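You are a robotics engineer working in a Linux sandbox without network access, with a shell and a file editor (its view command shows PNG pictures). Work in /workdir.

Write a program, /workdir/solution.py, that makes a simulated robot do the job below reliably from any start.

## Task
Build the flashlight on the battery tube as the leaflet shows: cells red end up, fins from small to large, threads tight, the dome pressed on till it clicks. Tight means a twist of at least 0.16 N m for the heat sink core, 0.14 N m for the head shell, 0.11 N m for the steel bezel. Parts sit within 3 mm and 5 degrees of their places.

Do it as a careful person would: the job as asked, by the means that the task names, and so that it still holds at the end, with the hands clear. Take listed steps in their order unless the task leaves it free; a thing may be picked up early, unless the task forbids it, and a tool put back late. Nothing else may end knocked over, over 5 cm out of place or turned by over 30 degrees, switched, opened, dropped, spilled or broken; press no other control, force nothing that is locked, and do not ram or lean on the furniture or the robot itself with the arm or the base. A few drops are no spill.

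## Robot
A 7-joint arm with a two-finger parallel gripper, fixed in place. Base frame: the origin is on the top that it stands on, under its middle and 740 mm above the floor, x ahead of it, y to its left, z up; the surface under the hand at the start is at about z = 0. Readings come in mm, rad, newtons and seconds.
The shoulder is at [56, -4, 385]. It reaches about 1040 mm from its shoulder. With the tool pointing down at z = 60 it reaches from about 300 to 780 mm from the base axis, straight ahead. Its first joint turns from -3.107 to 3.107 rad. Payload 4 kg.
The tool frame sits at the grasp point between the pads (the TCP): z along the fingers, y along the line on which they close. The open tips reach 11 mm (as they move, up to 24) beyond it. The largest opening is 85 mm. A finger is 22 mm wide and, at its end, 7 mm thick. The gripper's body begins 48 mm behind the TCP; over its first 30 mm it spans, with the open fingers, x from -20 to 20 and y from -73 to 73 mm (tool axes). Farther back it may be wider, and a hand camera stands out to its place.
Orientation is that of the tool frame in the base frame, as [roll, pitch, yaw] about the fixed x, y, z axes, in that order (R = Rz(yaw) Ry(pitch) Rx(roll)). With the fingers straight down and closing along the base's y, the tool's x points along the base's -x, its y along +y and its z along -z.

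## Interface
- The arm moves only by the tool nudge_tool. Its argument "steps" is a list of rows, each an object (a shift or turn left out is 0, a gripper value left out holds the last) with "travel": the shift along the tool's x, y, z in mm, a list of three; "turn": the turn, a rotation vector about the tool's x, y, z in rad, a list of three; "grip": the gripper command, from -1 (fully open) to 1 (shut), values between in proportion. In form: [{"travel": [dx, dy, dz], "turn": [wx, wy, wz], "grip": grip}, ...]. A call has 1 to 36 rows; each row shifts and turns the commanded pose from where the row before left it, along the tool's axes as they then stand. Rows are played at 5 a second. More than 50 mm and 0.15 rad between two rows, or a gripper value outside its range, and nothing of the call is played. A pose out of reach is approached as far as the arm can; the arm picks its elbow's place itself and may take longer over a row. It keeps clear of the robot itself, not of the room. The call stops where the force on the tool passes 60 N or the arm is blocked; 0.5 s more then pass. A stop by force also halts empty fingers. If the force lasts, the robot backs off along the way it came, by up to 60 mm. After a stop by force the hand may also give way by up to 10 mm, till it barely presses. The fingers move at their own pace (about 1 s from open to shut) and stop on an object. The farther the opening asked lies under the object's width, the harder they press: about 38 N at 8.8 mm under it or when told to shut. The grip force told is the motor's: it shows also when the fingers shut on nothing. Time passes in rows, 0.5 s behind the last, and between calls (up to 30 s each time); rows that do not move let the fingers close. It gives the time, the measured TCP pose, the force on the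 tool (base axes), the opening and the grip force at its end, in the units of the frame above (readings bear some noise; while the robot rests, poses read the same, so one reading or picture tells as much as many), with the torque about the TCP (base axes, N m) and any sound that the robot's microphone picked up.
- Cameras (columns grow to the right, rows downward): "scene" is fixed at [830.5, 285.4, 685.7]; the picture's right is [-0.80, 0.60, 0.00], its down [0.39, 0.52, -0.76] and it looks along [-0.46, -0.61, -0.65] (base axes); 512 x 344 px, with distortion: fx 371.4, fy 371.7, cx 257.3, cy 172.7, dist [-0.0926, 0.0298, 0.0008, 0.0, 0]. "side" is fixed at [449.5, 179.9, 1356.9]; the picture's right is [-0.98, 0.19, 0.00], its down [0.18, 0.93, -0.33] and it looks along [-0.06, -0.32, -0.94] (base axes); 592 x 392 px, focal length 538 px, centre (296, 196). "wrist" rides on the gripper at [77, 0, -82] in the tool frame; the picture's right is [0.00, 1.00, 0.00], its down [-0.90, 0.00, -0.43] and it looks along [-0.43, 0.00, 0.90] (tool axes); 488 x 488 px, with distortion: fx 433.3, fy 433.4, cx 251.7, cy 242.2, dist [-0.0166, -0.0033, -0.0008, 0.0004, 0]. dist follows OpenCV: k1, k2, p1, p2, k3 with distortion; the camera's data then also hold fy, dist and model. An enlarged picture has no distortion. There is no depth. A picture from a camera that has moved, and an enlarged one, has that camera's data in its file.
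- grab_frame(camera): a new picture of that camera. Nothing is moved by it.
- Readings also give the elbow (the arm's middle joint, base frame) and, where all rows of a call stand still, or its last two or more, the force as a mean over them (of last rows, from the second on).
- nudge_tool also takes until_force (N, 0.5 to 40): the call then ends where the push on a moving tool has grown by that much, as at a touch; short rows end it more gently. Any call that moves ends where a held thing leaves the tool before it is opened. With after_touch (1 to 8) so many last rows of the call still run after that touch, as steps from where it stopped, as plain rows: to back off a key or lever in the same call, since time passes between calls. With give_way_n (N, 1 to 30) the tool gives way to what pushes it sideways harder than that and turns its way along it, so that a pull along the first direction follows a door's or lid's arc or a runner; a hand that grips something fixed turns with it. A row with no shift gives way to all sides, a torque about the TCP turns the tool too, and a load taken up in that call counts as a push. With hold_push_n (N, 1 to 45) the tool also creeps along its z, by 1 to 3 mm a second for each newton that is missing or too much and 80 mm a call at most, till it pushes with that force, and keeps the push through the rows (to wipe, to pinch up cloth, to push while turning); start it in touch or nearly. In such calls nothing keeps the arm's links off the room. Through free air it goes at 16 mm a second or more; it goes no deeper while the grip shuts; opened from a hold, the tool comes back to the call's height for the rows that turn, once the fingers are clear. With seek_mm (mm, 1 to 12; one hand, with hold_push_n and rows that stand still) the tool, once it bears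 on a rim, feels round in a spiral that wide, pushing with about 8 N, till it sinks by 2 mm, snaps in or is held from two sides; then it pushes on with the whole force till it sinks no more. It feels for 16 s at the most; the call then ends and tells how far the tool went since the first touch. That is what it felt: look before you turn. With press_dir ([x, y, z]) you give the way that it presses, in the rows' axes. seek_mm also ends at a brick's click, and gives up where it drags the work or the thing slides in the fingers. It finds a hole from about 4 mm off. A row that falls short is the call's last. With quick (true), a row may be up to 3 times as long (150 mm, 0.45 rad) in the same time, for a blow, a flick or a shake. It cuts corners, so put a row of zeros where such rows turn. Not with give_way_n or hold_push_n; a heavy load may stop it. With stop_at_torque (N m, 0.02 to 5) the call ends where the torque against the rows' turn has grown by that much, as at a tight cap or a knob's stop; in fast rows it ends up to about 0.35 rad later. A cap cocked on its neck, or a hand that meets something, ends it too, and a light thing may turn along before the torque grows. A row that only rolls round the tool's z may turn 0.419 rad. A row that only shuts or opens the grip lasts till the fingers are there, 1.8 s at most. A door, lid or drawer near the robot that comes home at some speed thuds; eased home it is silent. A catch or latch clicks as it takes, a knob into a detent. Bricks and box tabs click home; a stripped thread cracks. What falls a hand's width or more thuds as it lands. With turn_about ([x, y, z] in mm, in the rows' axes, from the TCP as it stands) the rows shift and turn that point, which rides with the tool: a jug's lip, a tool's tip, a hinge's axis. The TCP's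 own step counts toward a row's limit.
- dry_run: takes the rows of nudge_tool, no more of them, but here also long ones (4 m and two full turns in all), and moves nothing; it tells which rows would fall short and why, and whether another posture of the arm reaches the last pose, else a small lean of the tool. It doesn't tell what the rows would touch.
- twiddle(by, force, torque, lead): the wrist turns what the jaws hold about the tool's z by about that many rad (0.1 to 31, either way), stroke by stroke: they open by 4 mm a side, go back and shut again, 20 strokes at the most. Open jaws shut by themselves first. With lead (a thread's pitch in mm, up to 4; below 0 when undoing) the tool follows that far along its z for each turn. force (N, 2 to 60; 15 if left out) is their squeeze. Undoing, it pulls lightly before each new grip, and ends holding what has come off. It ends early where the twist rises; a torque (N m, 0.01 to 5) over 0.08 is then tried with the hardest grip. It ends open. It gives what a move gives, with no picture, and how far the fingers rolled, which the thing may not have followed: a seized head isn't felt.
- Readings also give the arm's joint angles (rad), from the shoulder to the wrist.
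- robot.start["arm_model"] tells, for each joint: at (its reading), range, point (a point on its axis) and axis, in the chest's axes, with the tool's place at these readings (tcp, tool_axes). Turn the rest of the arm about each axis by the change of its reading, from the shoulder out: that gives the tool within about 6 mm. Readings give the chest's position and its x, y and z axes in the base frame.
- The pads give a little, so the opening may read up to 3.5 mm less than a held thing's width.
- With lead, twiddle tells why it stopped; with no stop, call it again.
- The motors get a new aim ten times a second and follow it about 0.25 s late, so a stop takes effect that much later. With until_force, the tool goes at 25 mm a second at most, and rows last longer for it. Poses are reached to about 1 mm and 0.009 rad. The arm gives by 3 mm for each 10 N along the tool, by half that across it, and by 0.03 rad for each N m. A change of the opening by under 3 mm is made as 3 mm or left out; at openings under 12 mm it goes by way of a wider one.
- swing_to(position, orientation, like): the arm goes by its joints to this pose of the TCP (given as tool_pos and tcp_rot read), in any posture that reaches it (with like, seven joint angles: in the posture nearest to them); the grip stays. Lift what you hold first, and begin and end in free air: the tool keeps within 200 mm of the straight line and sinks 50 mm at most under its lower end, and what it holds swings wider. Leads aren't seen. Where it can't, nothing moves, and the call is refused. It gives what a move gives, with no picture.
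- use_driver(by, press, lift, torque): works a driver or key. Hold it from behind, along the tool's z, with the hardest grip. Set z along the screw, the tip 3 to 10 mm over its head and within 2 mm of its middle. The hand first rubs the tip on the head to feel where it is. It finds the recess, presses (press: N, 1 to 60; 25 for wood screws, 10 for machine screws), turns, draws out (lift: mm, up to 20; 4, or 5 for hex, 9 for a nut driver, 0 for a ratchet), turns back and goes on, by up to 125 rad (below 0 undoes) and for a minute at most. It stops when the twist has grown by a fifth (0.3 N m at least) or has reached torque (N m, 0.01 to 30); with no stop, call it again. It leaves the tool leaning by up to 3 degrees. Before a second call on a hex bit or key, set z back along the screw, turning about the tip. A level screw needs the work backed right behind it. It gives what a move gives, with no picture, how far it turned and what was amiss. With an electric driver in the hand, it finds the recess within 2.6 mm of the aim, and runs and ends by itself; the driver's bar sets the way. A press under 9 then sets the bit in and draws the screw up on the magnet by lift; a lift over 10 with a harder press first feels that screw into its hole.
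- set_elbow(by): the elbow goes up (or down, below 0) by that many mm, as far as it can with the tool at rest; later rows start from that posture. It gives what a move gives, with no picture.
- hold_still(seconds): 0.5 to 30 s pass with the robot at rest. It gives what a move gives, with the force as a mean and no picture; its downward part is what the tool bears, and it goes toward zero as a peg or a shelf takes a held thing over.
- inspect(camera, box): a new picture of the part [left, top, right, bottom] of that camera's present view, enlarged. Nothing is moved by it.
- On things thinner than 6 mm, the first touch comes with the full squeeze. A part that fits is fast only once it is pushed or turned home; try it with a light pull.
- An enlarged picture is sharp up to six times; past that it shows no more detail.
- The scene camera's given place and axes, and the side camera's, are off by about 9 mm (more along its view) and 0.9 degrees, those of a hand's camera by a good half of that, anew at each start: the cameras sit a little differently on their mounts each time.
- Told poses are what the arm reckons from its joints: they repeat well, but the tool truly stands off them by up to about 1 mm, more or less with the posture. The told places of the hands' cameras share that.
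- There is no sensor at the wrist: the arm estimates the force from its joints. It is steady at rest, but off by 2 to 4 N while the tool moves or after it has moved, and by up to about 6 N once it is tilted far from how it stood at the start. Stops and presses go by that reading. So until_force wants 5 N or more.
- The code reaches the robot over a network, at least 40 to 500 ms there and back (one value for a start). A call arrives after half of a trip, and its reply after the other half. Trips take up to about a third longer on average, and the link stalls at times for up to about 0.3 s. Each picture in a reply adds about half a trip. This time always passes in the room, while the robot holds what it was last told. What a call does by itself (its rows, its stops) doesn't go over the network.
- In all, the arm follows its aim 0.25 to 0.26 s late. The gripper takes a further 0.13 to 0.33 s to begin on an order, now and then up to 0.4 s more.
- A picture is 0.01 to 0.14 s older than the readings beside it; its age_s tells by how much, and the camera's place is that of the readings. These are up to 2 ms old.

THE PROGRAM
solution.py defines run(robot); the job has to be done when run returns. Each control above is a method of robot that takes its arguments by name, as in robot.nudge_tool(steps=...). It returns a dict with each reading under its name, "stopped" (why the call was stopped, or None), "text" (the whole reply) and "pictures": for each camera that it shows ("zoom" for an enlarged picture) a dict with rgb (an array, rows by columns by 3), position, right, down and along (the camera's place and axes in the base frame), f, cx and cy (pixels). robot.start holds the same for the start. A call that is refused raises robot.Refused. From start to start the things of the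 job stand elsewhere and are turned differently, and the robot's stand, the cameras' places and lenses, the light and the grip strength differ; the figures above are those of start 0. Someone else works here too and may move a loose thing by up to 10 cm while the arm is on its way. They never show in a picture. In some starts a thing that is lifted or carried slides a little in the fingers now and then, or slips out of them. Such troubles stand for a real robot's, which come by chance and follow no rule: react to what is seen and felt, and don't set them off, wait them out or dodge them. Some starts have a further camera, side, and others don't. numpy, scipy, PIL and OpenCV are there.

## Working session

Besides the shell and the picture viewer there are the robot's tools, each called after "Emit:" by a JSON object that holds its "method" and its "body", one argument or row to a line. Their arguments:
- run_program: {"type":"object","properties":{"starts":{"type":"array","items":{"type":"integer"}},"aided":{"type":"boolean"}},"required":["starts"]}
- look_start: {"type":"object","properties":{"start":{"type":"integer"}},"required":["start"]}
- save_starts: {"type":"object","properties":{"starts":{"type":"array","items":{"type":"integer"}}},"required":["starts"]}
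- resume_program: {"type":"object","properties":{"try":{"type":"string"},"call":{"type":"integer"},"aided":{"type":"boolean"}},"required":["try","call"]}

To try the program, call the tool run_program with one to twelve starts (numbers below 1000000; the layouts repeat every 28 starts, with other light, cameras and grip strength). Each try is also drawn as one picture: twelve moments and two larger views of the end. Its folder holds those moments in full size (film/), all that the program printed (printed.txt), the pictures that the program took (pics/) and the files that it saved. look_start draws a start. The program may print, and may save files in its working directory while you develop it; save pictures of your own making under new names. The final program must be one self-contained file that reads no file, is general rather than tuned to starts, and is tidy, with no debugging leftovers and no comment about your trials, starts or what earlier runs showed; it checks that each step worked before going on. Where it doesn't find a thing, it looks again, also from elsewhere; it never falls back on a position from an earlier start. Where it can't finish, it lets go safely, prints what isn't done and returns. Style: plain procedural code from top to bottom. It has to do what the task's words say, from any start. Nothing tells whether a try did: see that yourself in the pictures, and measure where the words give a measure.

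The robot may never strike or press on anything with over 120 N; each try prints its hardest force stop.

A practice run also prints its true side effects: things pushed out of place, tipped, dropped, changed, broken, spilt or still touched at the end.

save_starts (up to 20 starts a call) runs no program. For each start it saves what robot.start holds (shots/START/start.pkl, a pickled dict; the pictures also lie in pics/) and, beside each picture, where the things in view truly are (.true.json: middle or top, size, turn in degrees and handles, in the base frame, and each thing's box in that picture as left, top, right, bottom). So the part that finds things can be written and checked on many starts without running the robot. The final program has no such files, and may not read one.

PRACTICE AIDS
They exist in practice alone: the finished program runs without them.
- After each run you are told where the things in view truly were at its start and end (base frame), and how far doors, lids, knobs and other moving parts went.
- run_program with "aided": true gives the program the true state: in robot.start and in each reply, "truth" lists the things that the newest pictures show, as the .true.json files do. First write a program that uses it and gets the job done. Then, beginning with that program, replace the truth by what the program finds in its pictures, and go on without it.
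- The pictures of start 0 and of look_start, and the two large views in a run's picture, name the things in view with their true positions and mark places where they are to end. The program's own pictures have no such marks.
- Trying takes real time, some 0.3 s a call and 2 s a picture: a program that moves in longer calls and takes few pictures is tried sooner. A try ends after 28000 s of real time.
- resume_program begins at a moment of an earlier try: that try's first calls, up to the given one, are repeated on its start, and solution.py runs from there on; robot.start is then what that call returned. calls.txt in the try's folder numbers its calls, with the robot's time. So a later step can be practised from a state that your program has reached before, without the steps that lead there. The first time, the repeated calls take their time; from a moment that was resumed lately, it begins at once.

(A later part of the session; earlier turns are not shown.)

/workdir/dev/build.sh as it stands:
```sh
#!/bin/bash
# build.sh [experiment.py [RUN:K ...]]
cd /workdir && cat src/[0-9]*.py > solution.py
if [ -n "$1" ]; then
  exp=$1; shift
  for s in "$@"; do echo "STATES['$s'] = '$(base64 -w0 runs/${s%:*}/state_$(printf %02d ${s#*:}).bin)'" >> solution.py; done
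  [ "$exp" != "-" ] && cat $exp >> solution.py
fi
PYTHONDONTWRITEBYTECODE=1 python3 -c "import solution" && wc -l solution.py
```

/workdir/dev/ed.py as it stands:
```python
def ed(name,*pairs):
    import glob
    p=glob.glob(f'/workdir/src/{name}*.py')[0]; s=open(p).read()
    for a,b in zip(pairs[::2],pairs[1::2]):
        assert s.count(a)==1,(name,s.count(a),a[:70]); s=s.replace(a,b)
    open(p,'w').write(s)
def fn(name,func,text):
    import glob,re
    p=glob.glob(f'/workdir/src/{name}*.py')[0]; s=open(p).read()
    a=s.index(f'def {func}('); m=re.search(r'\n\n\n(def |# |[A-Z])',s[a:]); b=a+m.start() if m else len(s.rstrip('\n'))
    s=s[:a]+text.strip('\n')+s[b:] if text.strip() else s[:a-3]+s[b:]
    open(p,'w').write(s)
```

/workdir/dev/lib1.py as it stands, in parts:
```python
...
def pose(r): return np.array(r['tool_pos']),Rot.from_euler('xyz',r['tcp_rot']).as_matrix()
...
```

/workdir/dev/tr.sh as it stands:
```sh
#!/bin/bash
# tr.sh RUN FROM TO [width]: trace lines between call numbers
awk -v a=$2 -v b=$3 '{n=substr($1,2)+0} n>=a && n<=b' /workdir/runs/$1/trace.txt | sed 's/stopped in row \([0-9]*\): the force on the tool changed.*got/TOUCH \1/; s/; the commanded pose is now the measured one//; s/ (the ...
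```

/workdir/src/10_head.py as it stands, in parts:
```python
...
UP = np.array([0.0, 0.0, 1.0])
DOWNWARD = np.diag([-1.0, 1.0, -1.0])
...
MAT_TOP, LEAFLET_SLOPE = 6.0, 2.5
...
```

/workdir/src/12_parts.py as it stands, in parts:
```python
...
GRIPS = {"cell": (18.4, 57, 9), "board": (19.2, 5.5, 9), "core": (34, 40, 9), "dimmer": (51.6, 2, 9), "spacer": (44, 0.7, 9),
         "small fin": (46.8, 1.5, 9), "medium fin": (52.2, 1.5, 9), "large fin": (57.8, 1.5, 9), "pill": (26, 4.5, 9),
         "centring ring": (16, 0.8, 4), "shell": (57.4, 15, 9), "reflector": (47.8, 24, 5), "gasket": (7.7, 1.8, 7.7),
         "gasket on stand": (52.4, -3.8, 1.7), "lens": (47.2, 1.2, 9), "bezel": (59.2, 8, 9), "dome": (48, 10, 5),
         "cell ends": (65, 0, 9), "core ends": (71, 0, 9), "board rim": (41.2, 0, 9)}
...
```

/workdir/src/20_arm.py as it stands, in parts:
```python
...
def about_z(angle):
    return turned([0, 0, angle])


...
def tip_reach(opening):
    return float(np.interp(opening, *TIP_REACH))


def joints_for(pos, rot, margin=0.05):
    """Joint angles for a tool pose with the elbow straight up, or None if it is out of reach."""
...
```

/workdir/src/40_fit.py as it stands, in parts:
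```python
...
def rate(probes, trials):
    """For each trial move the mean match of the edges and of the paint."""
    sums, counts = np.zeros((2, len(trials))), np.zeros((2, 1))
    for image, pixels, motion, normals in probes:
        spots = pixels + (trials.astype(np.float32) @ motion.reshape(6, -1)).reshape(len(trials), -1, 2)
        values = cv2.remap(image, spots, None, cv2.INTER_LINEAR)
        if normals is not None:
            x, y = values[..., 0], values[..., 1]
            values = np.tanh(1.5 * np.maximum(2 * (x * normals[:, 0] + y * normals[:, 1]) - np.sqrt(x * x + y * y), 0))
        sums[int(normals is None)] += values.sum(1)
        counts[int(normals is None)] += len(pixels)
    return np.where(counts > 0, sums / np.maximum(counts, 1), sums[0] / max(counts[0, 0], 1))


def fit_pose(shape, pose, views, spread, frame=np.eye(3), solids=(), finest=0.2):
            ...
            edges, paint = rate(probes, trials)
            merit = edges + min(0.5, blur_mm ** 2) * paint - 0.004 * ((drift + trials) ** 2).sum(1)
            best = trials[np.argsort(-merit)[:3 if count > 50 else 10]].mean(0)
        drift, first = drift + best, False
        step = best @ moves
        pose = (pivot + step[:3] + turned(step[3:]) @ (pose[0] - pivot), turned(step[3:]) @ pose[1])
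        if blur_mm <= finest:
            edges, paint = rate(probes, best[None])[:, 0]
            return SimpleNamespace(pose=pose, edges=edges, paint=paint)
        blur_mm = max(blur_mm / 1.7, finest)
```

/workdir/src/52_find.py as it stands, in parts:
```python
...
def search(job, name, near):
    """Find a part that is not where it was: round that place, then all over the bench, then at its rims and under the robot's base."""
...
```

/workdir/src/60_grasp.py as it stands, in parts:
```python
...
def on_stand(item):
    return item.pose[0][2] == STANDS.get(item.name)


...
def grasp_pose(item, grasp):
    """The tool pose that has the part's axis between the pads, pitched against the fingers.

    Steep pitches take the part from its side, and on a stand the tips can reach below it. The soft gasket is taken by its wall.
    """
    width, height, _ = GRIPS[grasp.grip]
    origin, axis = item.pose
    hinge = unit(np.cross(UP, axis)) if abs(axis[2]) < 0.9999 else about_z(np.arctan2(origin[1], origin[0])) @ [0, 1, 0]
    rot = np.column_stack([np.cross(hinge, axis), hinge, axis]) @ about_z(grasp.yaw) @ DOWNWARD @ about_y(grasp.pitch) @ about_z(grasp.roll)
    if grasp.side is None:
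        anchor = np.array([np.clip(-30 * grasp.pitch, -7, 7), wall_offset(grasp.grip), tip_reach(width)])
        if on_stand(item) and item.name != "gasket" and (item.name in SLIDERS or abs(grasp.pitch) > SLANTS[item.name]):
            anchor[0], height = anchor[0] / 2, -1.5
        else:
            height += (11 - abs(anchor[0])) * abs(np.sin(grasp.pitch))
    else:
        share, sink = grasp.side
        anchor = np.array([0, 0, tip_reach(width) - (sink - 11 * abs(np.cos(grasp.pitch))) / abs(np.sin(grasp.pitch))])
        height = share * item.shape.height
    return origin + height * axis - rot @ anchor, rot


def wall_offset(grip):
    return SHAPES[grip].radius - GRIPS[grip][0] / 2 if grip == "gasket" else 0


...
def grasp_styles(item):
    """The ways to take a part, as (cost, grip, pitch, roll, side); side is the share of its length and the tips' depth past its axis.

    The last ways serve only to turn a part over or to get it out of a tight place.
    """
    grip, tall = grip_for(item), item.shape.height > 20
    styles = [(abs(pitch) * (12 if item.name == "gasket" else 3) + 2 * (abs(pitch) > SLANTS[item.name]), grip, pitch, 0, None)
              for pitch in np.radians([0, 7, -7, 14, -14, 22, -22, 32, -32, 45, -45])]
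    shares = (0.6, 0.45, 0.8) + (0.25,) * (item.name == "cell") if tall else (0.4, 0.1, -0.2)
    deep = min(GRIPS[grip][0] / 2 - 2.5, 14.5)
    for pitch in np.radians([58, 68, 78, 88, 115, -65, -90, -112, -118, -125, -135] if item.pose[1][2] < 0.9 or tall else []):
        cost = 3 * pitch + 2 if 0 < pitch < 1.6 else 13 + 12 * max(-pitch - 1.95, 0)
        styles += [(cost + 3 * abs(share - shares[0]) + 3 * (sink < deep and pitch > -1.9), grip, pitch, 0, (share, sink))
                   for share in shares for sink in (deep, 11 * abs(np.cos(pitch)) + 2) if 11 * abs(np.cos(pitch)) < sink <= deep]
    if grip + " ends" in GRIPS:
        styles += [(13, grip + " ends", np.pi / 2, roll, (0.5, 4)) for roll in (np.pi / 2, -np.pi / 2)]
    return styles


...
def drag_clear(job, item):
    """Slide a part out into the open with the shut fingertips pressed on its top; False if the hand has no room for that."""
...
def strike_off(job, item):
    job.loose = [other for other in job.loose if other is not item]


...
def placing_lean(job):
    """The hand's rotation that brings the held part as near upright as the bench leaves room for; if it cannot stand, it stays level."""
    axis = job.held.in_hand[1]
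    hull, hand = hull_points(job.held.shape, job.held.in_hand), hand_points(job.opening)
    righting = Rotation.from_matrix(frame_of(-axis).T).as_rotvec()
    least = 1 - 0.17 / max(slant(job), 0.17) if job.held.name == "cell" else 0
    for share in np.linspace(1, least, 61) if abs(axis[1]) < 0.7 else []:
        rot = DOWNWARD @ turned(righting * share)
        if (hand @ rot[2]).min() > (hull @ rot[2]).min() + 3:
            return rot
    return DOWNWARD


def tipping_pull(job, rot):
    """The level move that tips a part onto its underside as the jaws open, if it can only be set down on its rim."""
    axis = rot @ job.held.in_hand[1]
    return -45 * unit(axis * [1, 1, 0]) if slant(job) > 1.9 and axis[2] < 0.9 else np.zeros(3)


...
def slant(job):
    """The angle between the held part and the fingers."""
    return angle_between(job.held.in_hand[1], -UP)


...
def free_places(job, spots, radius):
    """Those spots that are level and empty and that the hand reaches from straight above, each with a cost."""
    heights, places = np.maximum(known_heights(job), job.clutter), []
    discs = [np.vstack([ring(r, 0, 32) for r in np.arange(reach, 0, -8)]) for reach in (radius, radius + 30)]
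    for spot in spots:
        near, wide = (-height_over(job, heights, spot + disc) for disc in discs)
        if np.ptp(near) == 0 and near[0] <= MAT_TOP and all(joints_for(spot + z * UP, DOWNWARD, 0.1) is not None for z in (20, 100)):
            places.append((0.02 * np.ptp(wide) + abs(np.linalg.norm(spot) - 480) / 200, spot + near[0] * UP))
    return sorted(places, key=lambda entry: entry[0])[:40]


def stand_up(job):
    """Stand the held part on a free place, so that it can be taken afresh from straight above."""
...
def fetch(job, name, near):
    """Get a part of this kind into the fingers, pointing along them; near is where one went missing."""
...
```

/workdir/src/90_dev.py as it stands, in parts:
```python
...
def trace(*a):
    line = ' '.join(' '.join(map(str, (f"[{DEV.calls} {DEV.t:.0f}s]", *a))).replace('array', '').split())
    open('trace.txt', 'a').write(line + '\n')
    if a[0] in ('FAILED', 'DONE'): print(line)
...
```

```bash
cd /workdir && F="lined up\|posture\|in hand.* 0\.[6-9][0-9]* [01]\.[0-9]*$\|\] closed\|measure .* 0\.[6-9][0-9]* [01]\.[0-9]* [0-4]\.[0-9]$\|calibrate\|pockets"; for s in 0 14 25; do echo == $s; dev/tr.sh 041_start$s 0 1200 150 | grep -v "$F" | cut -c1-150| head -70; done
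```

```text
== 0
[82 126s] stock [] 20
[86 134s] grasp board ([ 634.04, -104.77, 0. ], [0., 0., 1.]) [ 0. 3.14 0. 37.2 ] None
[97 152s] ! nudge_tool None ['heard: thud'] [1.3, -2.0, 1.0]
[98 154s] TRUTH board from [ 511. -411. 109.] [('driver board', [513.0, -407.0, 13.0], 0)]
[98 154s] search board [ 517.3 -391.6 130.4]
[108 170s] examine board 0.59 [ 513. -407. 11.] -> [ 512. -406. 12.] [-0. 0. 1.] 0.84 0.86
[112 179s] grasp board ([ 511.82, -406.25, 6. ], [0., 0., 1.]) [ 0.01 3.14 0. 37.2 ] None
[118 188s] ---- checkpoint recovered board
[123 197s] stood board ([488.11, -91.55, -0.06], [0., 0., 1.]) [487.75 -91.11 0. ]
[129 203s] grasp pill ([ 366.05, -154.77, 0. ], [0., 0., 1.]) [ 0.01 3.14 0. 44. ] None
[139 223s] ! nudge_tool None ['heard: thud'] [0.4, -1.7, 0.9]
[140 224s] TRUTH pill from [ 361. -169. 163.] [('led pill', [278.0, -219.0, 7.0], 180)]
[140 224s] search pill [ 368. -150.9 184.8]
[150 239s] examine pill 0.49 [ 276. -221. 2.] -> [ 278. -219. 7.] [ 0. 0. -1.] 0.91 0.99
[159 260s] dragged pill [31.82 31.82 0. ] [ 32.13 30.8 -13.08]
[160 261s] search pill [ 310.09 -187.08 6.62]
[171 277s] examine pill 0.51 [ 278. -219. 8.] -> [ 278. -218. 8.] [ 0.15 0.26 -0.95] 0.84 0.96
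[182 301s] dragged pill [31.82 31.82 0. ] [ 32.35 31.09 -17.04]
[183 302s] search pill [ 310.14 -185.77 8.19]
[195 318s] examine pill 1.0 [ 350. -272. 92.] -> [ 344. -261. 84.] [-0.38 0.82 -0.42] 0.42 0.07
[228 370s] examine pill 0.22 [ 871. -226. 10.] -> [ 873. -228. 10.] [ 0.73 0.26 -0.63] 0.46 0.56
[233 378s] examine pill 0.19 [ 831. -226. 12.] -> [ 832. -227. 10.] [ 0.61 0.35 -0.71] 0.47 0.55
[237 383s] examine pill 0.12 [ 993. -225. 12.] -> [ 994. -228. 6.] [-0.99 -0.1 -0.12] 0.39 0.28
[245 397s] examine pill 0.12 [ 310. -309. 5.] -> [ 310. -310. 24.] [ 0.64 -0.71 0.28] 0.19 0.46
[270 440s] examine pill 0.12 [ 75. -242. 14.] -> [ 71. -235. 18.] [ 0.72 0.67 -0.18] 0.54 0.08
[287 480s] no way -462 [-188.08 -297.16 147.27]
[298 506s] examine pill 0.15 [-191. -297. 12.] -> [-192. -308. 15.] [-0.09 0.9 -0.42] 0.22 0.65
[308 530s] examine pill 0.14 [1051. -240. 5.] -> [1052. -239. 5.] [-0.05 0.06 1. ] 0.26 0.48
[311 536s] examine pill 0.12 [1087. -312. 13.] -> [1083. -317. 8.] [-0.01 -0.97 0.25] 0.66 0.0
[343 584s] examine pill 0.27 [ 365. -485. 18.] -> [ 359. -489. 19.] [-0.03 1. -0.08] 0.36 0.0
[349 593s] examine pill 0.16 [ 213. -495. 19.] -> [ 203. -500. 24.] [ 0. -1. 0.01] 0.6 0.29
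[353 599s] examine pill 0.11 [ 311. -237. 7.] -> [ 320. -236. 24.] [-0.58 0.6 0.55] 0.16 0.48
[358 607s] examine pill 0.09 [ 523. -188. 20.] -> [ 529. -191. 13.] [-0.86 -0.44 0.24] 0.67 0.67
[366 624s] dragged pill [41.57 17.22 0. ] [ 0.24 0. 10.78]
[367 625s] search pill [ 528.91 -190.99 13.48]
[379 642s] examine pill 0.23 [ 502. -189. 17.] -> [ 503. -192. 11.] [ 0.53 -0.85 0.05] 0.61 0.0
[414 696s] examine pill 0.22 [ 870. -227. 13.] -> [ 871. -226. 3.] [ 0.02 -0.8 -0.6 ] 0.54 0.58
[418 703s] examine pill 0.19 [ 829. -227. 13.] -> [ 831. -226. 3.] [-0.03 -0.79 -0.61] 0.56 0.59
[425 716s] examine pill 0.13 [ 235. -492. 19.] -> [ 222. -506. 11.] [0.47 0.88 0.01] 0.26 0.32
[429 723s] examine pill 0.12 [ 390. -237. 5.] -> [ 372. -250. 22.] [0.73 0.68 0. ] 0.28 0.32
[445 747s] examine pill 0.18 [ 26. -270. 18.] -> [ 35. -268. 19.] [-0.65 -0.71 -0.25] 0.56 0.0
[449 754s] examine pill 0.17 [ 49. -226. 12.] -> [ 30. -237. 21.] [-0.83 0.52 -0.18] 0.56 0.0
[454 761s] examine pill 0.13 [ 67. -231. 18.] -> [ 67. -232. 18.] [ 0.63 0.73 -0.26] 0.56 0.0
[471 796s] no way -461 [-188.85 -299.63 147.23]
[482 823s] examine pill 0.15 [-192. -300. 12.] -> [-186. -307. 10.] [ 0.86 0.01 -0.51] 0.22 0.65
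[492 848s] examine pill 0.14 [1083. -312. 13.] -> [1079. -317. 8.] [-0.01 -0.97 0.25] 0.64 0.0
[492 848s] examine pill 0.13 [1203. -311. 12.] -> [1203. -311. 13.] [-0.71 -0.71 -0. ] 0.0 0.0
[497 856s] examine pill 0.11 [ 967. -504. 18.] -> [ 965. -499. 23.] [-0. 0.96 -0.3 ] 0.52 0.15
[532 908s] examine pill 0.37 [ 547. -525. 18.] -> [ 538. -524. 15.] [ 0.05 -1. 0.02] 0.32 0.28
[538 917s] examine pill 0.3 [ 376. -484. 20.] -> [ 387. -496. 9.] [0.13 0.02 0.99] 0.19 0.51
[544 925s] examine pill 0.2 [ 219. -497. 20.] -> [ 202. -499. 23.] [ 0.02 -1. -0.04] 0.52 0.02
[552 939s] examine pill 0.13 [ 997. -227. 12.] -> [1006. -226. 5.] [ 0.97 0.24 -0.05] 0.25 0.4
[552 939s] FAILED the pill was not found
[560 954s] grasp centring ring ([ 218.83, -331.31, 14. ], [0., 0., 1.]) [ 0.01 2.88 0. 34. ] None
[572 974s] ! nudge_tool None ['heard: thud'] [-1.4, -3.6, 2.5]
[573 976s] TRUTH centring ring from [ 380. -192. 136.] [('led pill', [544.0, -554.0, -16.0], 180), ('centring ring', [275.0, -280.0, 3.0], 0)]
[573 976s] search centring ring [ 397.5 -181. 149.8]
[582 991s] examine centring ring 0.49 [ 273. -281. 1.] -> [ 275. -279. 4.] [0. 0.07 1. ] 0.9 0.81
[589 1006s] grasp centring ring ([ 274.23, -279.55, 0. ], [0., 0., 1.]) [ 1.09 3.93 0.12 34. ] None
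[595 1014s] ---- checkpoint recovered centring ring
[602 1025s] stood centring ring ([ 428.34, -121.61, 0.21], [ 0., -0., 1.]) [ 427.76 -121.12 0. ]
[612 1039s] grasp dome ([ -47.09, -453.51, 0. ], [0., 0., 1.]) [ 0.01 2.88 0. 66. ] None
[624 1060s] TRUTH dome from [ 526. -384. 111.] [('led pill', [579.0, -593.0, -14.0], 180)]
[624 1060s] search dome [ 517.3 -360.7 129.4]
[643 1096s] examine dome 0.62 [ 528. -397. 19.] -> [ 527. -396. 23.] [ 0. -0. 1.] 0.89 0.98
[647 1107s] grasp dome ([ 527.2 , -395.91, 6. ], [0., 0., 1.]) [ 0.01 3.14 0. 66. ] None
[653 1116s] ---- checkpoint recovered dome
[658 1125s] stood dome ([ 608.03, -121.23, 0.05], [-0., -0., 1.]) [ 607.76 -121.07 0. ]
[666 1137s] grasp bezel ([ 51.18, -250.58, 7.5 ], [-0.01, 0.01, 1. ]) [ 2.42 2.88 -0.12 77.2 ] None
[677 1153s] stood bezel ([ 187.61, -391.49, 6.81], [-0., -0., 1.]) [ 187.83 -391.19 6. ]
== 14
[83 153s] stock [('cell', 0.2)] 20
[90 165s] grasp board ([367.24, -89.04, 0. ], [0., 0., 1.]) [ 0.05 2.62 0. 37.2 ] None
[102 191s] ! nudge_tool None ['heard: thud'] [-0.1, -0.5, 0.8]
[103 193s] TRUTH board from [458. -65. 152.] [('driver board', [447.0, -69.0, 7.0], 0)]
[103 193s] search board [447.5 -81.7 174.6]
[112 211s] examine board 0.56 [448. -70. 7.] -> [447. -69. 7.] [0. 0.03 1. ] 0.73 0.79
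[118 225s] grasp board ([446.69, -68.89, 0. ], [0., 0., 1.]) [ 0.02 2.88 0. 37.2 ] None
[124 235s] ---- checkpoint recovered board
[131 246s] stood board ([478.26, -81.26, -0.76], [0., 0., 1.]) [477.49 -81.35 0. ]
[137 254s] grasp pill ([352.01, -10.98, 0. ], [0., 0., 1.]) [ 0. 3.14 0. 44. ] None
[150 281s] ! nudge_tool None ['heard: thud'] [1.5, 0.8, 0.4]
[151 283s] TRUTH pill from [ 247. -302. 158.] [('led pill', [252.0, -303.0, 13.0], 0)]
[151 283s] search pill [ 269.2 -292.7 172.9]
[160 298s] examine pill 0.43 [ 252. -302. 16.] -> [ 252. -303. 14.] [-0.05 -0.07 1. ] 0.77 0.7
[166 313s] grasp pill ([ 251.76, -303.11, 6. ], [0., 0., 1.]) [ 0.01 3.14 0. 44. ] None
[172 323s] ---- checkpoint recovered pill
[176 329s] stood pill ([ 239.73, -293.4 , 6.2 ], [-0., -0., 1.]) [ 239.2 -293.29 6. ]
[182 337s] grasp centring ring ([ 268.64, -233.03, 14. ], [0., 0., 1.]) [ 0.01 3.14 0. 34. ] None
[192 359s] ! nudge_tool None ['heard: thud'] [2.3, -0.7, 1.4]
[193 361s] TRUTH centring ring from [ 250. -235. 152.] [('centring ring', [221.0, -275.0, 9.0], 0)]
[193 361s] search centring ring [ 268.6 -233.2 168.9]
[202 376s] examine centring ring 0.51 [ 222. -275. 12.] -> [ 221. -274. 10.] [0.02 0.02 1. ] 0.85 0.89
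[209 389s] grasp centring ring ([ 221.33, -274.65, 6. ], [0., 0., 1.]) [ 1.59 3.14 -0.12 34. ] None
[214 399s] missed None [ 1.01 -1.29 3.59]
[217 403s] grasp centring ring ([ 223.01, -273.25, 6. ], [0., 0., 1.]) [ 4.09 3.14 -0.12 34. ] None
[223 413s] ---- checkpoint recovered centring ring
[231 429s] stood centring ring ([418.37, -81.66, -0.03], [-0., 0., 1.]) [417.49 -81.84 0. ]
[241 447s] grasp dome ([ 89.05, -243.2 , 6. ], [0., 0., 1.]) [ 1.4 2.88 -0.12 66. ] None
[253 474s] ! nudge_tool None ['heard: thud'] [-0.9, -2.3, 2.8]
[254 476s] TRUTH dome from [348. -59. 143.] []
[254 476s] search dome [357.7 -82.4 164.4]
[263 494s] examine dome 0.54 [347. -53. 15.] -> [347. -53. 17.] [-0.01 0.04 1. ] 0.75 0.73
[270 514s] grasp dome ([346.62, -53.14, 0. ], [0., 0., 1.]) [ 0. 3.14 0. 66. ] None
[276 525s] ---- checkpoint recovered dome
[281 533s] stood dome ([327.48, -82.55, 0.01], [ 0., -0., 1.]) [327.5 -82.57 0. ]
[288 545s] grasp bezel ([ 152.3 , -332.85, 6. ], [0., 0., 1.]) [ 0.06 2.36 0. 77.2 ] None
[301 573s] TRUTH bezel from [ 278. -219. 126.] []
[301 573s] search bezel [ 269.1 -233.3 146.8]
[310 587s] examine bezel 0.49 [ 300. -212. 23.] -> [ 299. -211. 25.] [ 0.22 -0. 0.98] 0.63 1.0
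[317 601s] grasp bezel ([ 295.46, -211.53, 10.59], [0.22, 0. , 0.98]) [ 0.22 2.88 0. 77.2 ] None
[323 611s] ---- checkpoint recovered bezel
[328 620s] stood bezel ([ 119.72, -294.26, 6.47], [0., 0., 1.]) [ 119.2 -294.26 6. ]
[336 633s] grasp shell ([242.97, 18.93, 0. ], [0., 0., 1.]) [ 4.78 2.09 -0.56 75.4 ] None
[346 650s] in hand shell [ 0.31 -0.14 -0.07] [-0.54 0. -0.84] 0.55 0.59
[348 655s] stood shell ([ 537.82, -170.8 , 5.75], [ 0., -0., 1.]) [ 538.22 -170.87 6. ]
[355 666s] grasp shell ([ 538.02, -170.28, 6. ], [0., 0., 1.]) [ 0. 3.14 0. 75.4 ] None
[368 691s] TRUTH shell from [ 275. -209. 104.] []
[368 691s] search shell [ 268.3 -233. 129.1]
[378 708s] examine shell 0.5 [ 278. -206. 25.] -> [ 278. -206. 29.] [0.07 0.22 0.97] 0.64 0.73
[390 735s] grasp shell ([ 275.45, -209.85, 11.23], [0.08, 0.22, 0.97]) [ 0.11 0. 0. 75.4 ] None
[396 746s] ---- checkpoint recovered shell
[402 755s] in hand shell [ 0.06 -0.11 -0.1 ] [ 0. 0. -1.] 0.59 0.81
[404 760s] stood shell ([ 538.2 , -170.76, 5.96], [ 0., -0., 1.]) [ 538.22 -170.87 6. ]
[413 778s] grasp reflector ([ -41.7 , -230.57, 0. ], [0., 0., 1.]) [ 0.98 2.88 -0.12 65.8 ] None
[420 791s] TRUTH reflector from [ -42. -230. 50.] [('reflector', [-41.0, -231.0, 16.0], 0)]
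[420 791s] search reflector [ -41.5 -229.4 96.4]
[433 813s] examine reflector 0.54 [ -41. -231. 16.] -> [ -41. -231. 16.] [-0. -0. 1.] 0.81 0.81
[445 838s] grasp reflector ([ -40.89, -231.38, 0. ], [0., 0., 1.]) [ 0.86 4.97 0.12 65.8 ] None
[451 849s] ---- checkpoint recovered reflector
[459 864s] stood reflector ([ 269.05, -233.4 , 6.29], [-0., 0., 1.]) [ 268.71 -233.05 6. ]
[465 873s] grasp lens ([ 185.02, -151.01, 14. ], [0., 0., 1.]) [ 2.81 2.88 -0.24 65.2 ] None
[474 890s] in hand lens [-0.14 0.1 -0.22] [-0.23 0. -0.97] 0.56 0.75
[476 894s] stood lens ([ 389.02, -262.33, 3.54], [0., 0., 1.]) [ 388.95 -262.08 0. ]
[485 906s] grasp lens ([ 389.21, -263.2 , 0. ], [0., 0., 1.]) [ 2.2 2.88 0.12 65.2 ] None
[490 916s] FAILED b) ~~~~~^^^^^ File "solution.py", line 1886, in build toss(job, places[r.integers(len(places))][1], r.uniform(110, 190), TILT) ~~~~~
== 25
[81 127s] stock [('core', 0.24), ('shell', 0.24)] 20
[86 136s] grasp board ([ 786.44, -199.15, 0. ], [0., 0., 1.]) [ 0.38 3.14 0.12 37.2 ] None
[98 158s] ! nudge_tool None ['heard: thud'] [0.4, 0.7, 0.7]
[99 160s] TRUTH board from [ 254. -288. 104.] [('driver board', [258.0, -292.0, 13.0], 0)]
[99 160s] search board [ 269. -292.3 130.6]
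[108 175s] examine board 0.56 [ 259. -292. 11.] -> [ 259. -292. 13.] [-0. 0. 1.] 0.81 0.92
[114 188s] grasp board ([ 258.29, -292.47, 6. ], [0., 0., 1.]) [ 0.01 3.14 0. 37.2 ] None
[120 197s] ---- checkpoint recovered board
[124 202s] stood board ([ 239.35, -292.69, 5.75], [0., 0., 1.]) [ 239.09 -292.35 6. ]
[132 212s] grasp pill ([ 351.24, -237.16, 0. ], [0., 0., 1.]) [ 4.63 1.83 -0.56 44. ] None
[144 234s] stood pill ([ 538.96, -172.07, 6.35], [-0., -0., 1.]) [ 539.01 -172.15 6. ]
[151 242s] grasp pill ([ 538.87, -172.01, 6. ], [0., 0., 1.]) [ 0.07 2.36 0. 44. ] None
[156 251s] FAILED b) ~~~~~^^^^^ File "solution.py", line 1886, in build toss(job, places[r.integers(len(places))][1], r.uniform(110, 190), TILT) ~~~~~
```

```bash
cd /workdir && cat > dev/e1.py <<'EOF'
from ed import *
ed('40', '''    return np.where(counts > 0, sums / np.maximum(counts, 1), sums[0] / max(counts[0, 0], 1))''', '''    return sums / np.maximum(counts, 1)''',
'return SimpleNamespace(pose=pose, edges=edges, paint=paint)', 'return SimpleNamespace(pose=pose, edges=edges, paint=paint if len(shape.paints) else edges)')
ed('60', '''        if np.ptp(near) == 0 and near[0] <= MAT_TOP and all(joints_for(spot + z * UP, DOWNWARD, 0.1) is not None for z in (20, 100)):''',
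'''        rot = about_z(np.arctan2(spot[1], spot[0]) + np.pi) @ DOWNWARD
        if np.ptp(near) == 0 and near[0] <= MAT_TOP and all(joints_for(spot + z * UP, rot, 0.1) is not None for z in (20, 100)):''',
'''    if grip + " ends" in GRIPS:''', '''    if item.pose[1][2] < -0.5:
        styles += [(21, grip, pitch, 0, None) for pitch in np.radians([180, 165, -165, 150, -150])]
    if grip + " ends" in GRIPS:''',
'''        anchor = np.array([np.clip(-30 * grasp.pitch, -7, 7), wall_offset(grasp.grip), tip_reach(width)])
        if on_stand(item)''', '''        anchor = np.array([np.clip(-30 * np.sin(grasp.pitch), -7, 7), wall_offset(grasp.grip), tip_reach(width)])
        if abs(grasp.pitch) > 2:
            height = 0.55 * item.shape.height
        elif on_stand(item)''',
'''        if (hand @ rot[2]).min() > (hull @ rot[2]).min() + 3:
            return rot
''', '''        if (hand @ rot[2]).min() > (hull @ rot[2]).min() + 3:
            return rot if rot[2] @ axis > -0.15 else DOWNWARD
''', 'if slant(job) > 1.9 and axis[2] < 0.9 else', 'if slant(job) > 1.9 and -0.15 < axis[2] < 0.9 else')
EOF
dev/py dev/e1.py && cat > exp/drag.py <<'EOF'
def build(job):
    job.seat = job.tube + 81 * UP
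    for name in ['centring ring', 'dimmer', 'board', 'pill', 'lens', 'spacer']:
        fetch(job, name, None); stand_up(job)
        item = job.loose[-1]; before = item.pose[0].copy()
        drag_clear(job, item)
        strike_off(job, item)
        search(job, name, item.pose[0]); trace('MOVED', name, job.loose[-1].pose[0] - before)
EOF
dev/build.sh exp/drag.py
```

```text
1880 solution.py
```

Emit:
{"method": "run_program", "body": {
  "starts": [25],
  "aided": true
}}

```text
start 25: the program ran to its end; ended at 672 s after 418 calls; force stops 0; side effects: none; picture: runs/042_start25/film.png
truly, at the start (base frame, mm): yellow cell middle [461.0, -263.0, 33.0], turned -175.0 degrees; yellow cell middle [411.0, -239.0, 33.0], turned 70.0 degrees; yellow cell middle [291.0, -33.0, 33.0], turned 122.0 degrees; driver board middle [786.0, -199.0, 7.0], turned 12.0 degrees; dimmer ring middle [531.0, -233.0, 11.0], turned -180.0 degrees; spacer ring middle [699.0, -151.0, 17.0], turned -180.0 degrees; small copper fin middle [615.0, -233.0, 18.0], turned -180.0 degrees; spacer ring middle [699.0, -233.0, 17.0], turned -180.0 degrees; medium copper fin middle [615.0, -315.0, 18.0], turned -180.0 degrees; spacer ring middle [699.0, -315.0, 17.0], turned -180.0 degrees; large copper fin middle [615.0, -151.0, 18.0], turned -180.0 degrees; led pill middle [351.0, -237.0, 7.0], turned -11.0 degrees; centring ring middle [269.0, -233.0, 17.0], turned -180.0 degrees; reflector middle [-2.0, -189.0, 16.0], turned -25.0 degrees; glow gasket middle [185.0, -233.0, 15.0], turned -180.0 degrees; domed lens middle [185.0, -151.0, 19.0], turned -180.0 degrees
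truly, at the end (base frame, mm): yellow cell middle [461.0, -263.0, 33.0], turned -175.0 degrees; yellow cell middle [411.0, -239.0, 33.0], turned 70.0 degrees; yellow cell middle [291.0, -33.0, 33.0], turned 122.0 degrees; driver board middle [540.0, -172.0, 13.0], turned 11.0 degrees; dimmer ring middle [497.0, 19.0, 5.0], turned -156.0 degrees; spacer ring middle [238.0, -291.0, 15.0], turned 134.0 degrees; small copper fin middle [615.0, -233.0, 18.0], turned -180.0 degrees; spacer ring middle [699.0, -233.0, 17.0], turned -180.0 degrees; medium copper fin middle [615.0, -315.0, 18.0], turned -180.0 degrees; spacer ring middle [699.0, -315.0, 17.0], turned -180.0 degrees; large copper fin middle [615.0, -151.0, 18.0], turned -180.0 degrees; led pill middle [519.0, -68.0, 7.0], turned 100.0 degrees; centring ring middle [548.0, -22.0, 3.0], turned -141.0 degrees; reflector middle [-2.0, -189.0, 16.0], turned -25.0 degrees; glow gasket middle [185.0, -233.0, 15.0], turned -180.0 degrees; domed lens middle [238.0, -291.0, 11.0], turned -151.0 degrees
[418 672s] DONE
```

```bash
cd /workdir && grep "MOVED\|dragged\|stood\|FAILED" runs/042_start25/trace.txt | cut -c1-160
```

```text
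[103 159s] stood centring ring (([509.67, -22.29, -0.12]), ([ 0., -0., 1.])) [509.3 -22.25 0. ]
[110 171s] dragged centring ring [45. 0. 0.] [45.1 0.08 1.4 ]
[123 190s] MOVED centring ring [39.6 -0.04 0. ]
[137 212s] stood dimmer (([479.03, -21.82, 0.03]), ([ 0., -0., 1.])) [479.3 -22.22 0. ]
[144 225s] dragged dimmer [17.22 41.57 0. ] [19.3 40.62 1.3 ]
[157 242s] MOVED dimmer [19.26 41.51 0. ]
[171 269s] stood board (([ 539.74, -171.88, 5.79]), ([ 0., -0., 1.])) [ 539.14 -172.28 6. ]
[178 281s] dragged board [ 0. 45. 0.] [ -0.07 45.46 -13.2 ]
[191 301s] MOVED board [0.76 0.1 0. ]
[253 403s] dragged pill [-41.57 17.22 0. ] [-37.88 15.77 0.4 ]
[294 470s] stood pill (([479.31, -52.14, 0.22]), ([-0., -0., 1.])) [479.26 -52.22 0. ]
[305 488s] dragged pill [ 41.57 -17.22 0. ] [ 40.85 -16.74 0.4 ]
[325 524s] MOVED pill [ 40.07 -16.3 0. ]
[344 556s] stood lens (([ 239.02, -292.15, 9.41]), ([0., 0., 1.])) [ 239.02 -291.97 6. ]
[360 579s] stood lens (([ 239.29, -292.21, 6.51]), ([-0. , 0.01, 1. ])) [ 239.02 -291.97 6. ]
[367 591s] dragged lens [45. 0. 0.] [45.21 0.41 -9.7 ]
[379 606s] MOVED lens [-53.08 141.64 1.14]
[397 639s] stood spacer (([ 239.64, -292.2 , 13.95]), ([-0., -0., 1.])) [ 239.02 -291.97 6. ]
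[403 648s] dragged spacer [45. 0. 0.] [-0.37 -0.16 6.9 ]
[417 668s] MOVED spacer [-0.94 0.77 8. ]
```

```bash
cd /workdir && dev/tr.sh 042_start25 191 380 170 | grep -v posture; dev/py dev/fits.py -s300 042_start25 lens 195-240
```

```text
[191 301s] examine board 0.44 [ 541. -171. 12.] -> [ 540. -172. 13.] [-0. 0. 1.] 0.81 0.71
[191 301s] MOVED board [0.76 0.1 0. ]
[197 314s] measure pill 0.17 0.0 3.9
[197 314s] measure pill 0.18 0.0 4.7
[197 314s] search pill [ 352.43 -237.34 7.25]
[209 329s] examine pill 0.43 [ 379. -251. 8.] -> [ 379. -251. 8.] [0.01 0.01 1. ] 0.89 0.95
[220 349s] measure pill 0.84 0.96 0.6
[220 349s] grasp pill ([ 378.31, -251.85, 0. ], [0., 0., 1.]) [ 6.74 4.45 0. 34. ] None
[222 353s] missed TOUCH 9 [ 0.29 0.15 13.95]
[229 360s] measure pill 0.82 0.93 0.3
[229 360s] grasp pill ([ 378.28, -251.68, 0. ], [0., 0., 1.]) [ 8.84 4.19 0. 34. ] None
[231 364s] missed TOUCH 10 [-0.08 0.08 10.35]
[240 378s] measure pill 0.92 1.0 0.3
[240 378s] grasp pill ([ 378.04, -251.75, 0. ], [0., 0., 1.]) [10.61 3.67 0.56 34. ] None
[242 382s] missed TOUCH 10 [ 0.59 -0.38 9.03]
[253 403s] dragged pill [-41.57 17.22 0. ] [-37.88 15.77 0.4 ]
[254 404s] search pill [ 336.47 -234.53 7.25]
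[267 420s] examine pill 0.43 [ 341. -236. 8.] -> [ 340. -236. 6.] [ 0. -0. 1.] 0.9 0.98
[276 440s] measure pill 0.89 0.97 0.5
[276 440s] grasp pill ([ 340.11, -235.36, 0. ], [0., 0., 1.]) [ 1.65 2.09 0.24 34. ] None
[280 447s] closed 26.1 26 [-0.53 -0.09 0.29]
[292 465s] in hand pill [ 0.46 0.11 -0.23] [ 0.25 0. -0.97] 0.86 0.75
[294 470s] stood pill ([479.31, -52.14, 0.22], [-0., -0., 1.]) [479.26 -52.22 0. ]
[305 488s] dragged pill [ 41.57 -17.22 0. ] [ 40.85 -16.74 0.4 ]
[306 490s] search pill [520.88 -69.36 0. ]
[325 524s] examine pill 0.42 [521. -68. 8.] -> [519. -68. 8.] [ 0.01 -0.01 1. ] 0.89 0.96
[325 524s] MOVED pill [ 40.07 -16.3 0. ]
[333 540s] measure lens 0.82 0.9 1.4
[333 540s] grasp lens ([ 185.4 , -151.74, 14. ], [0., 0., 1.]) [ 2.81 2.88 -0.24 65.2 ] None
[337 547s] closed 47.1 47.2 [0.05 0.19 0.75]
[342 552s] in hand lens [-0.02 0.1 -0.31] [-0.25 -0. -0.97] 0.73 1.0
[344 556s] stood lens ([ 239.02, -292.15, 9.41], [0., 0., 1.]) [ 239.02 -291.97 6. ]
[350 564s] measure lens 0.85 0.99 0.5
[350 564s] grasp lens ([ 238.88, -292.24, 6. ], [0., 0., 1.]) [ 0.01 2.88 0. 65.2 ] None
[354 571s] closed 47.1 47.2 [ 0.12 -0.46 0.36]
[358 575s] in hand lens [ 0.24 0.13 -0.41] [-0.01 -0. -1. ] 0.77 0.97
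[360 579s] stood lens ([ 239.29, -292.21, 6.51], [-0. , 0.01, 1. ]) [ 239.02 -291.97 6. ]
[367 591s] dragged lens [45. 0. 0.] [45.21 0.41 -9.7 ]
[368 592s] search lens [ 284.29 -292.21 6. ]
[379 606s] examine lens 0.4 [ 186. -150. 19.] -> [ 186. -150. 2.] [ 0. 0.09 -1. ] 0.49 1.0
[379 606s] MOVED lens [-53.08 141.64 1.14]
```

View /workdir/dev/a.png

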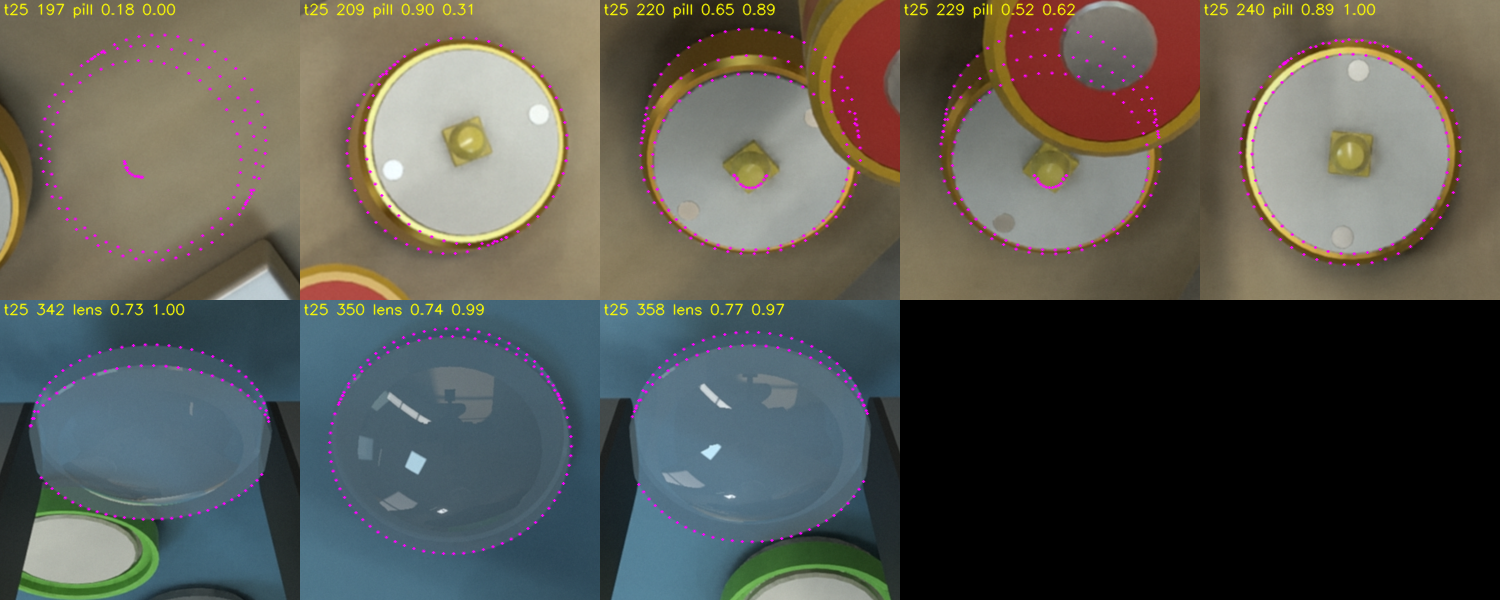

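```bash
cd /workdir && grep -h "measure lens\|examine lens" runs/03[3-9]*/trace.txt runs/04*/trace.txt | sed 's/^\[[0-9]* [0-9]*s\] //' | awk '{printf "%s | ", $0} END {print ""}' | cut -c1-2500; grep -n "measure lens 0\.[45]" runs/03[3-9]*/trace.txt | cut -c1-90
```

```text
measure lens 0.83 0.9 0.8 | measure lens 0.57 0.95 0.8 | measure lens 0.86 0.86 7.6 | measure lens 0.86 0.86 0.4 | measure lens 0.82 0.91 1.3 | measure lens 0.83 0.91 1.7 | measure lens 0.82 0.94 0.5 | measure lens 0.76 0.9 3.6 | measure lens 0.82 0.9 0.5 | measure lens 0.81 0.81 1.7 | measure lens 0.51 0.88 5.7 | measure lens 0.79 0.79 0.5 | measure lens 0.73 0.89 0.7 | measure lens 0.73 0.73 2.2 | measure lens 0.89 0.91 0.7 | measure lens 0.85 0.9 0.7 | measure lens 0.9 0.9 0.7 | measure lens 0.86 0.92 0.7 | measure lens 0.82 0.9 0.7 | measure lens 0.84 0.84 0.7 | measure lens 0.83 0.95 6.8 | measure lens 0.41 0.41 6.1 | measure lens 0.69 0.69 22.8 | measure lens 0.56 0.56 2.5 | measure lens 0.7 0.7 1.6 | measure lens 0.76 0.76 3.3 | measure lens 0.73 0.73 2.0 | measure lens 0.58 0.58 1.1 | measure lens 0.65 0.65 3.5 | measure lens 0.71 0.71 3.1 | measure lens 0.62 0.62 7.0 | measure lens 0.64 0.64 7.2 | measure lens 0.7 0.7 3.2 | measure lens 0.67 0.67 1.7 | measure lens 0.66 0.66 3.5 | measure lens 0.67 0.67 2.8 | measure lens 0.6 0.6 3.8 | measure lens 0.87 0.94 0.2 | measure lens 0.89 0.92 0.8 | examine lens 0.25 [ 539. -391. 12.] -> [ 541. -392. 11.] [ 0.01 -0.02 1. ] 0.85 0.98 | measure lens 0.86 0.99 0.7 | measure lens 0.85 0.92 0.2 | measure lens 0.9 0.9 1.0 | measure lens 0.82 0.9 1.4 | measure lens 0.85 0.99 0.5 | examine lens 0.4 [ 186. -150. 19.] -> [ 186. -150. 2.] [ 0. 0.09 -1. ] 0.49 1.0 | 
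runs/033_start1/trace.txt:295:[795 1558s] measure lens 0.57 0.95 0.8
runs/036_start13/trace.txt:251:[765 1339s] measure lens 0.51 0.88 5.7
runs/038_start22/trace.txt:286:[840 1600s] measure lens 0.41 0.41 6.1
runs/038_start22/trace.txt:289:[848 1612s] measure lens 0.56 0.56 2.5
runs/038_start22/trace.txt:304:[881 1664s] measure lens 0.58 0.58 1.1
```

```bash
cd /workdir && dev/py dev/fits.py -s360 033_start1 795 + 036_start13 765 + 042_start25 379 + 041_start0 lens | head -3; dev/tr.sh 036_start13 760 790 150 | grep -v posture;  dev/tr.sh 033_start1 790 810 150 | grep -v posture
```

```text
[760 1333s] seat gasket [-0.29 -0.08 1.85] [0. 0. 1.] 0.8 1.0
[760 1333s] ---- checkpoint 17 lens cpu 56
[765 1339s] measure lens 0.51 0.88 5.7
[765 1339s] grasp lens ([ 189.46, -154.48, 14. ], [0., 0., 1.]) [ 2.81 2.88 -0.24 65.2 ] None
[769 1346s] closed 47.2 47.2 [ 0.39 -0.06 -0.25]
[774 1352s] in hand lens [ 0.43 0.15 -0.86] [-0.23 0.01 -0.97] 0.67 0.67
[776 1356s] stood lens ([ 237.89, -290.68, 10.82], [-0., 0., 1.]) [ 237.59 -291.17 6. ]
[782 1362s] measure lens 0.79 0.79 0.5
[782 1362s] grasp lens ([ 237.41, -290.44, 6. ], [0., 0., 1.]) [ 0.01 2.88 0. 65.2 ] None
[786 1369s] closed 47.2 47.2 [0.59 0.64 0.36]
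[790 1550s] closed 37.1 47.2 [0.58 0.84 5.84]
[791 1552s] missed None [0.58 0.84 7.44]
[795 1558s] measure lens 0.57 0.95 0.8
[795 1558s] grasp lens ([ 185.07, -150.83, 14. ], [0., 0., 1.]) [ 3.31 3.4 -0.38 65.2 ] None
[799 1566s] closed 46.8 47.2 [-0.28 -0.34 0.1 ]
[804 1572s] in hand lens [ 0.74 -0.16 1.17] [-0.36 0.01 -0.93] 0.34 0.34
[804 1572s] in hand lens [-7.01 -0.03 10.07] [-0.44 -0. -0.9 ] 0.62 0.62
[806 1577s] stood lens ([ 239.15, -291.18, 1.09], [-0.01, -0. , 1. ]) [ 238.59 -291.67 6. ]
```

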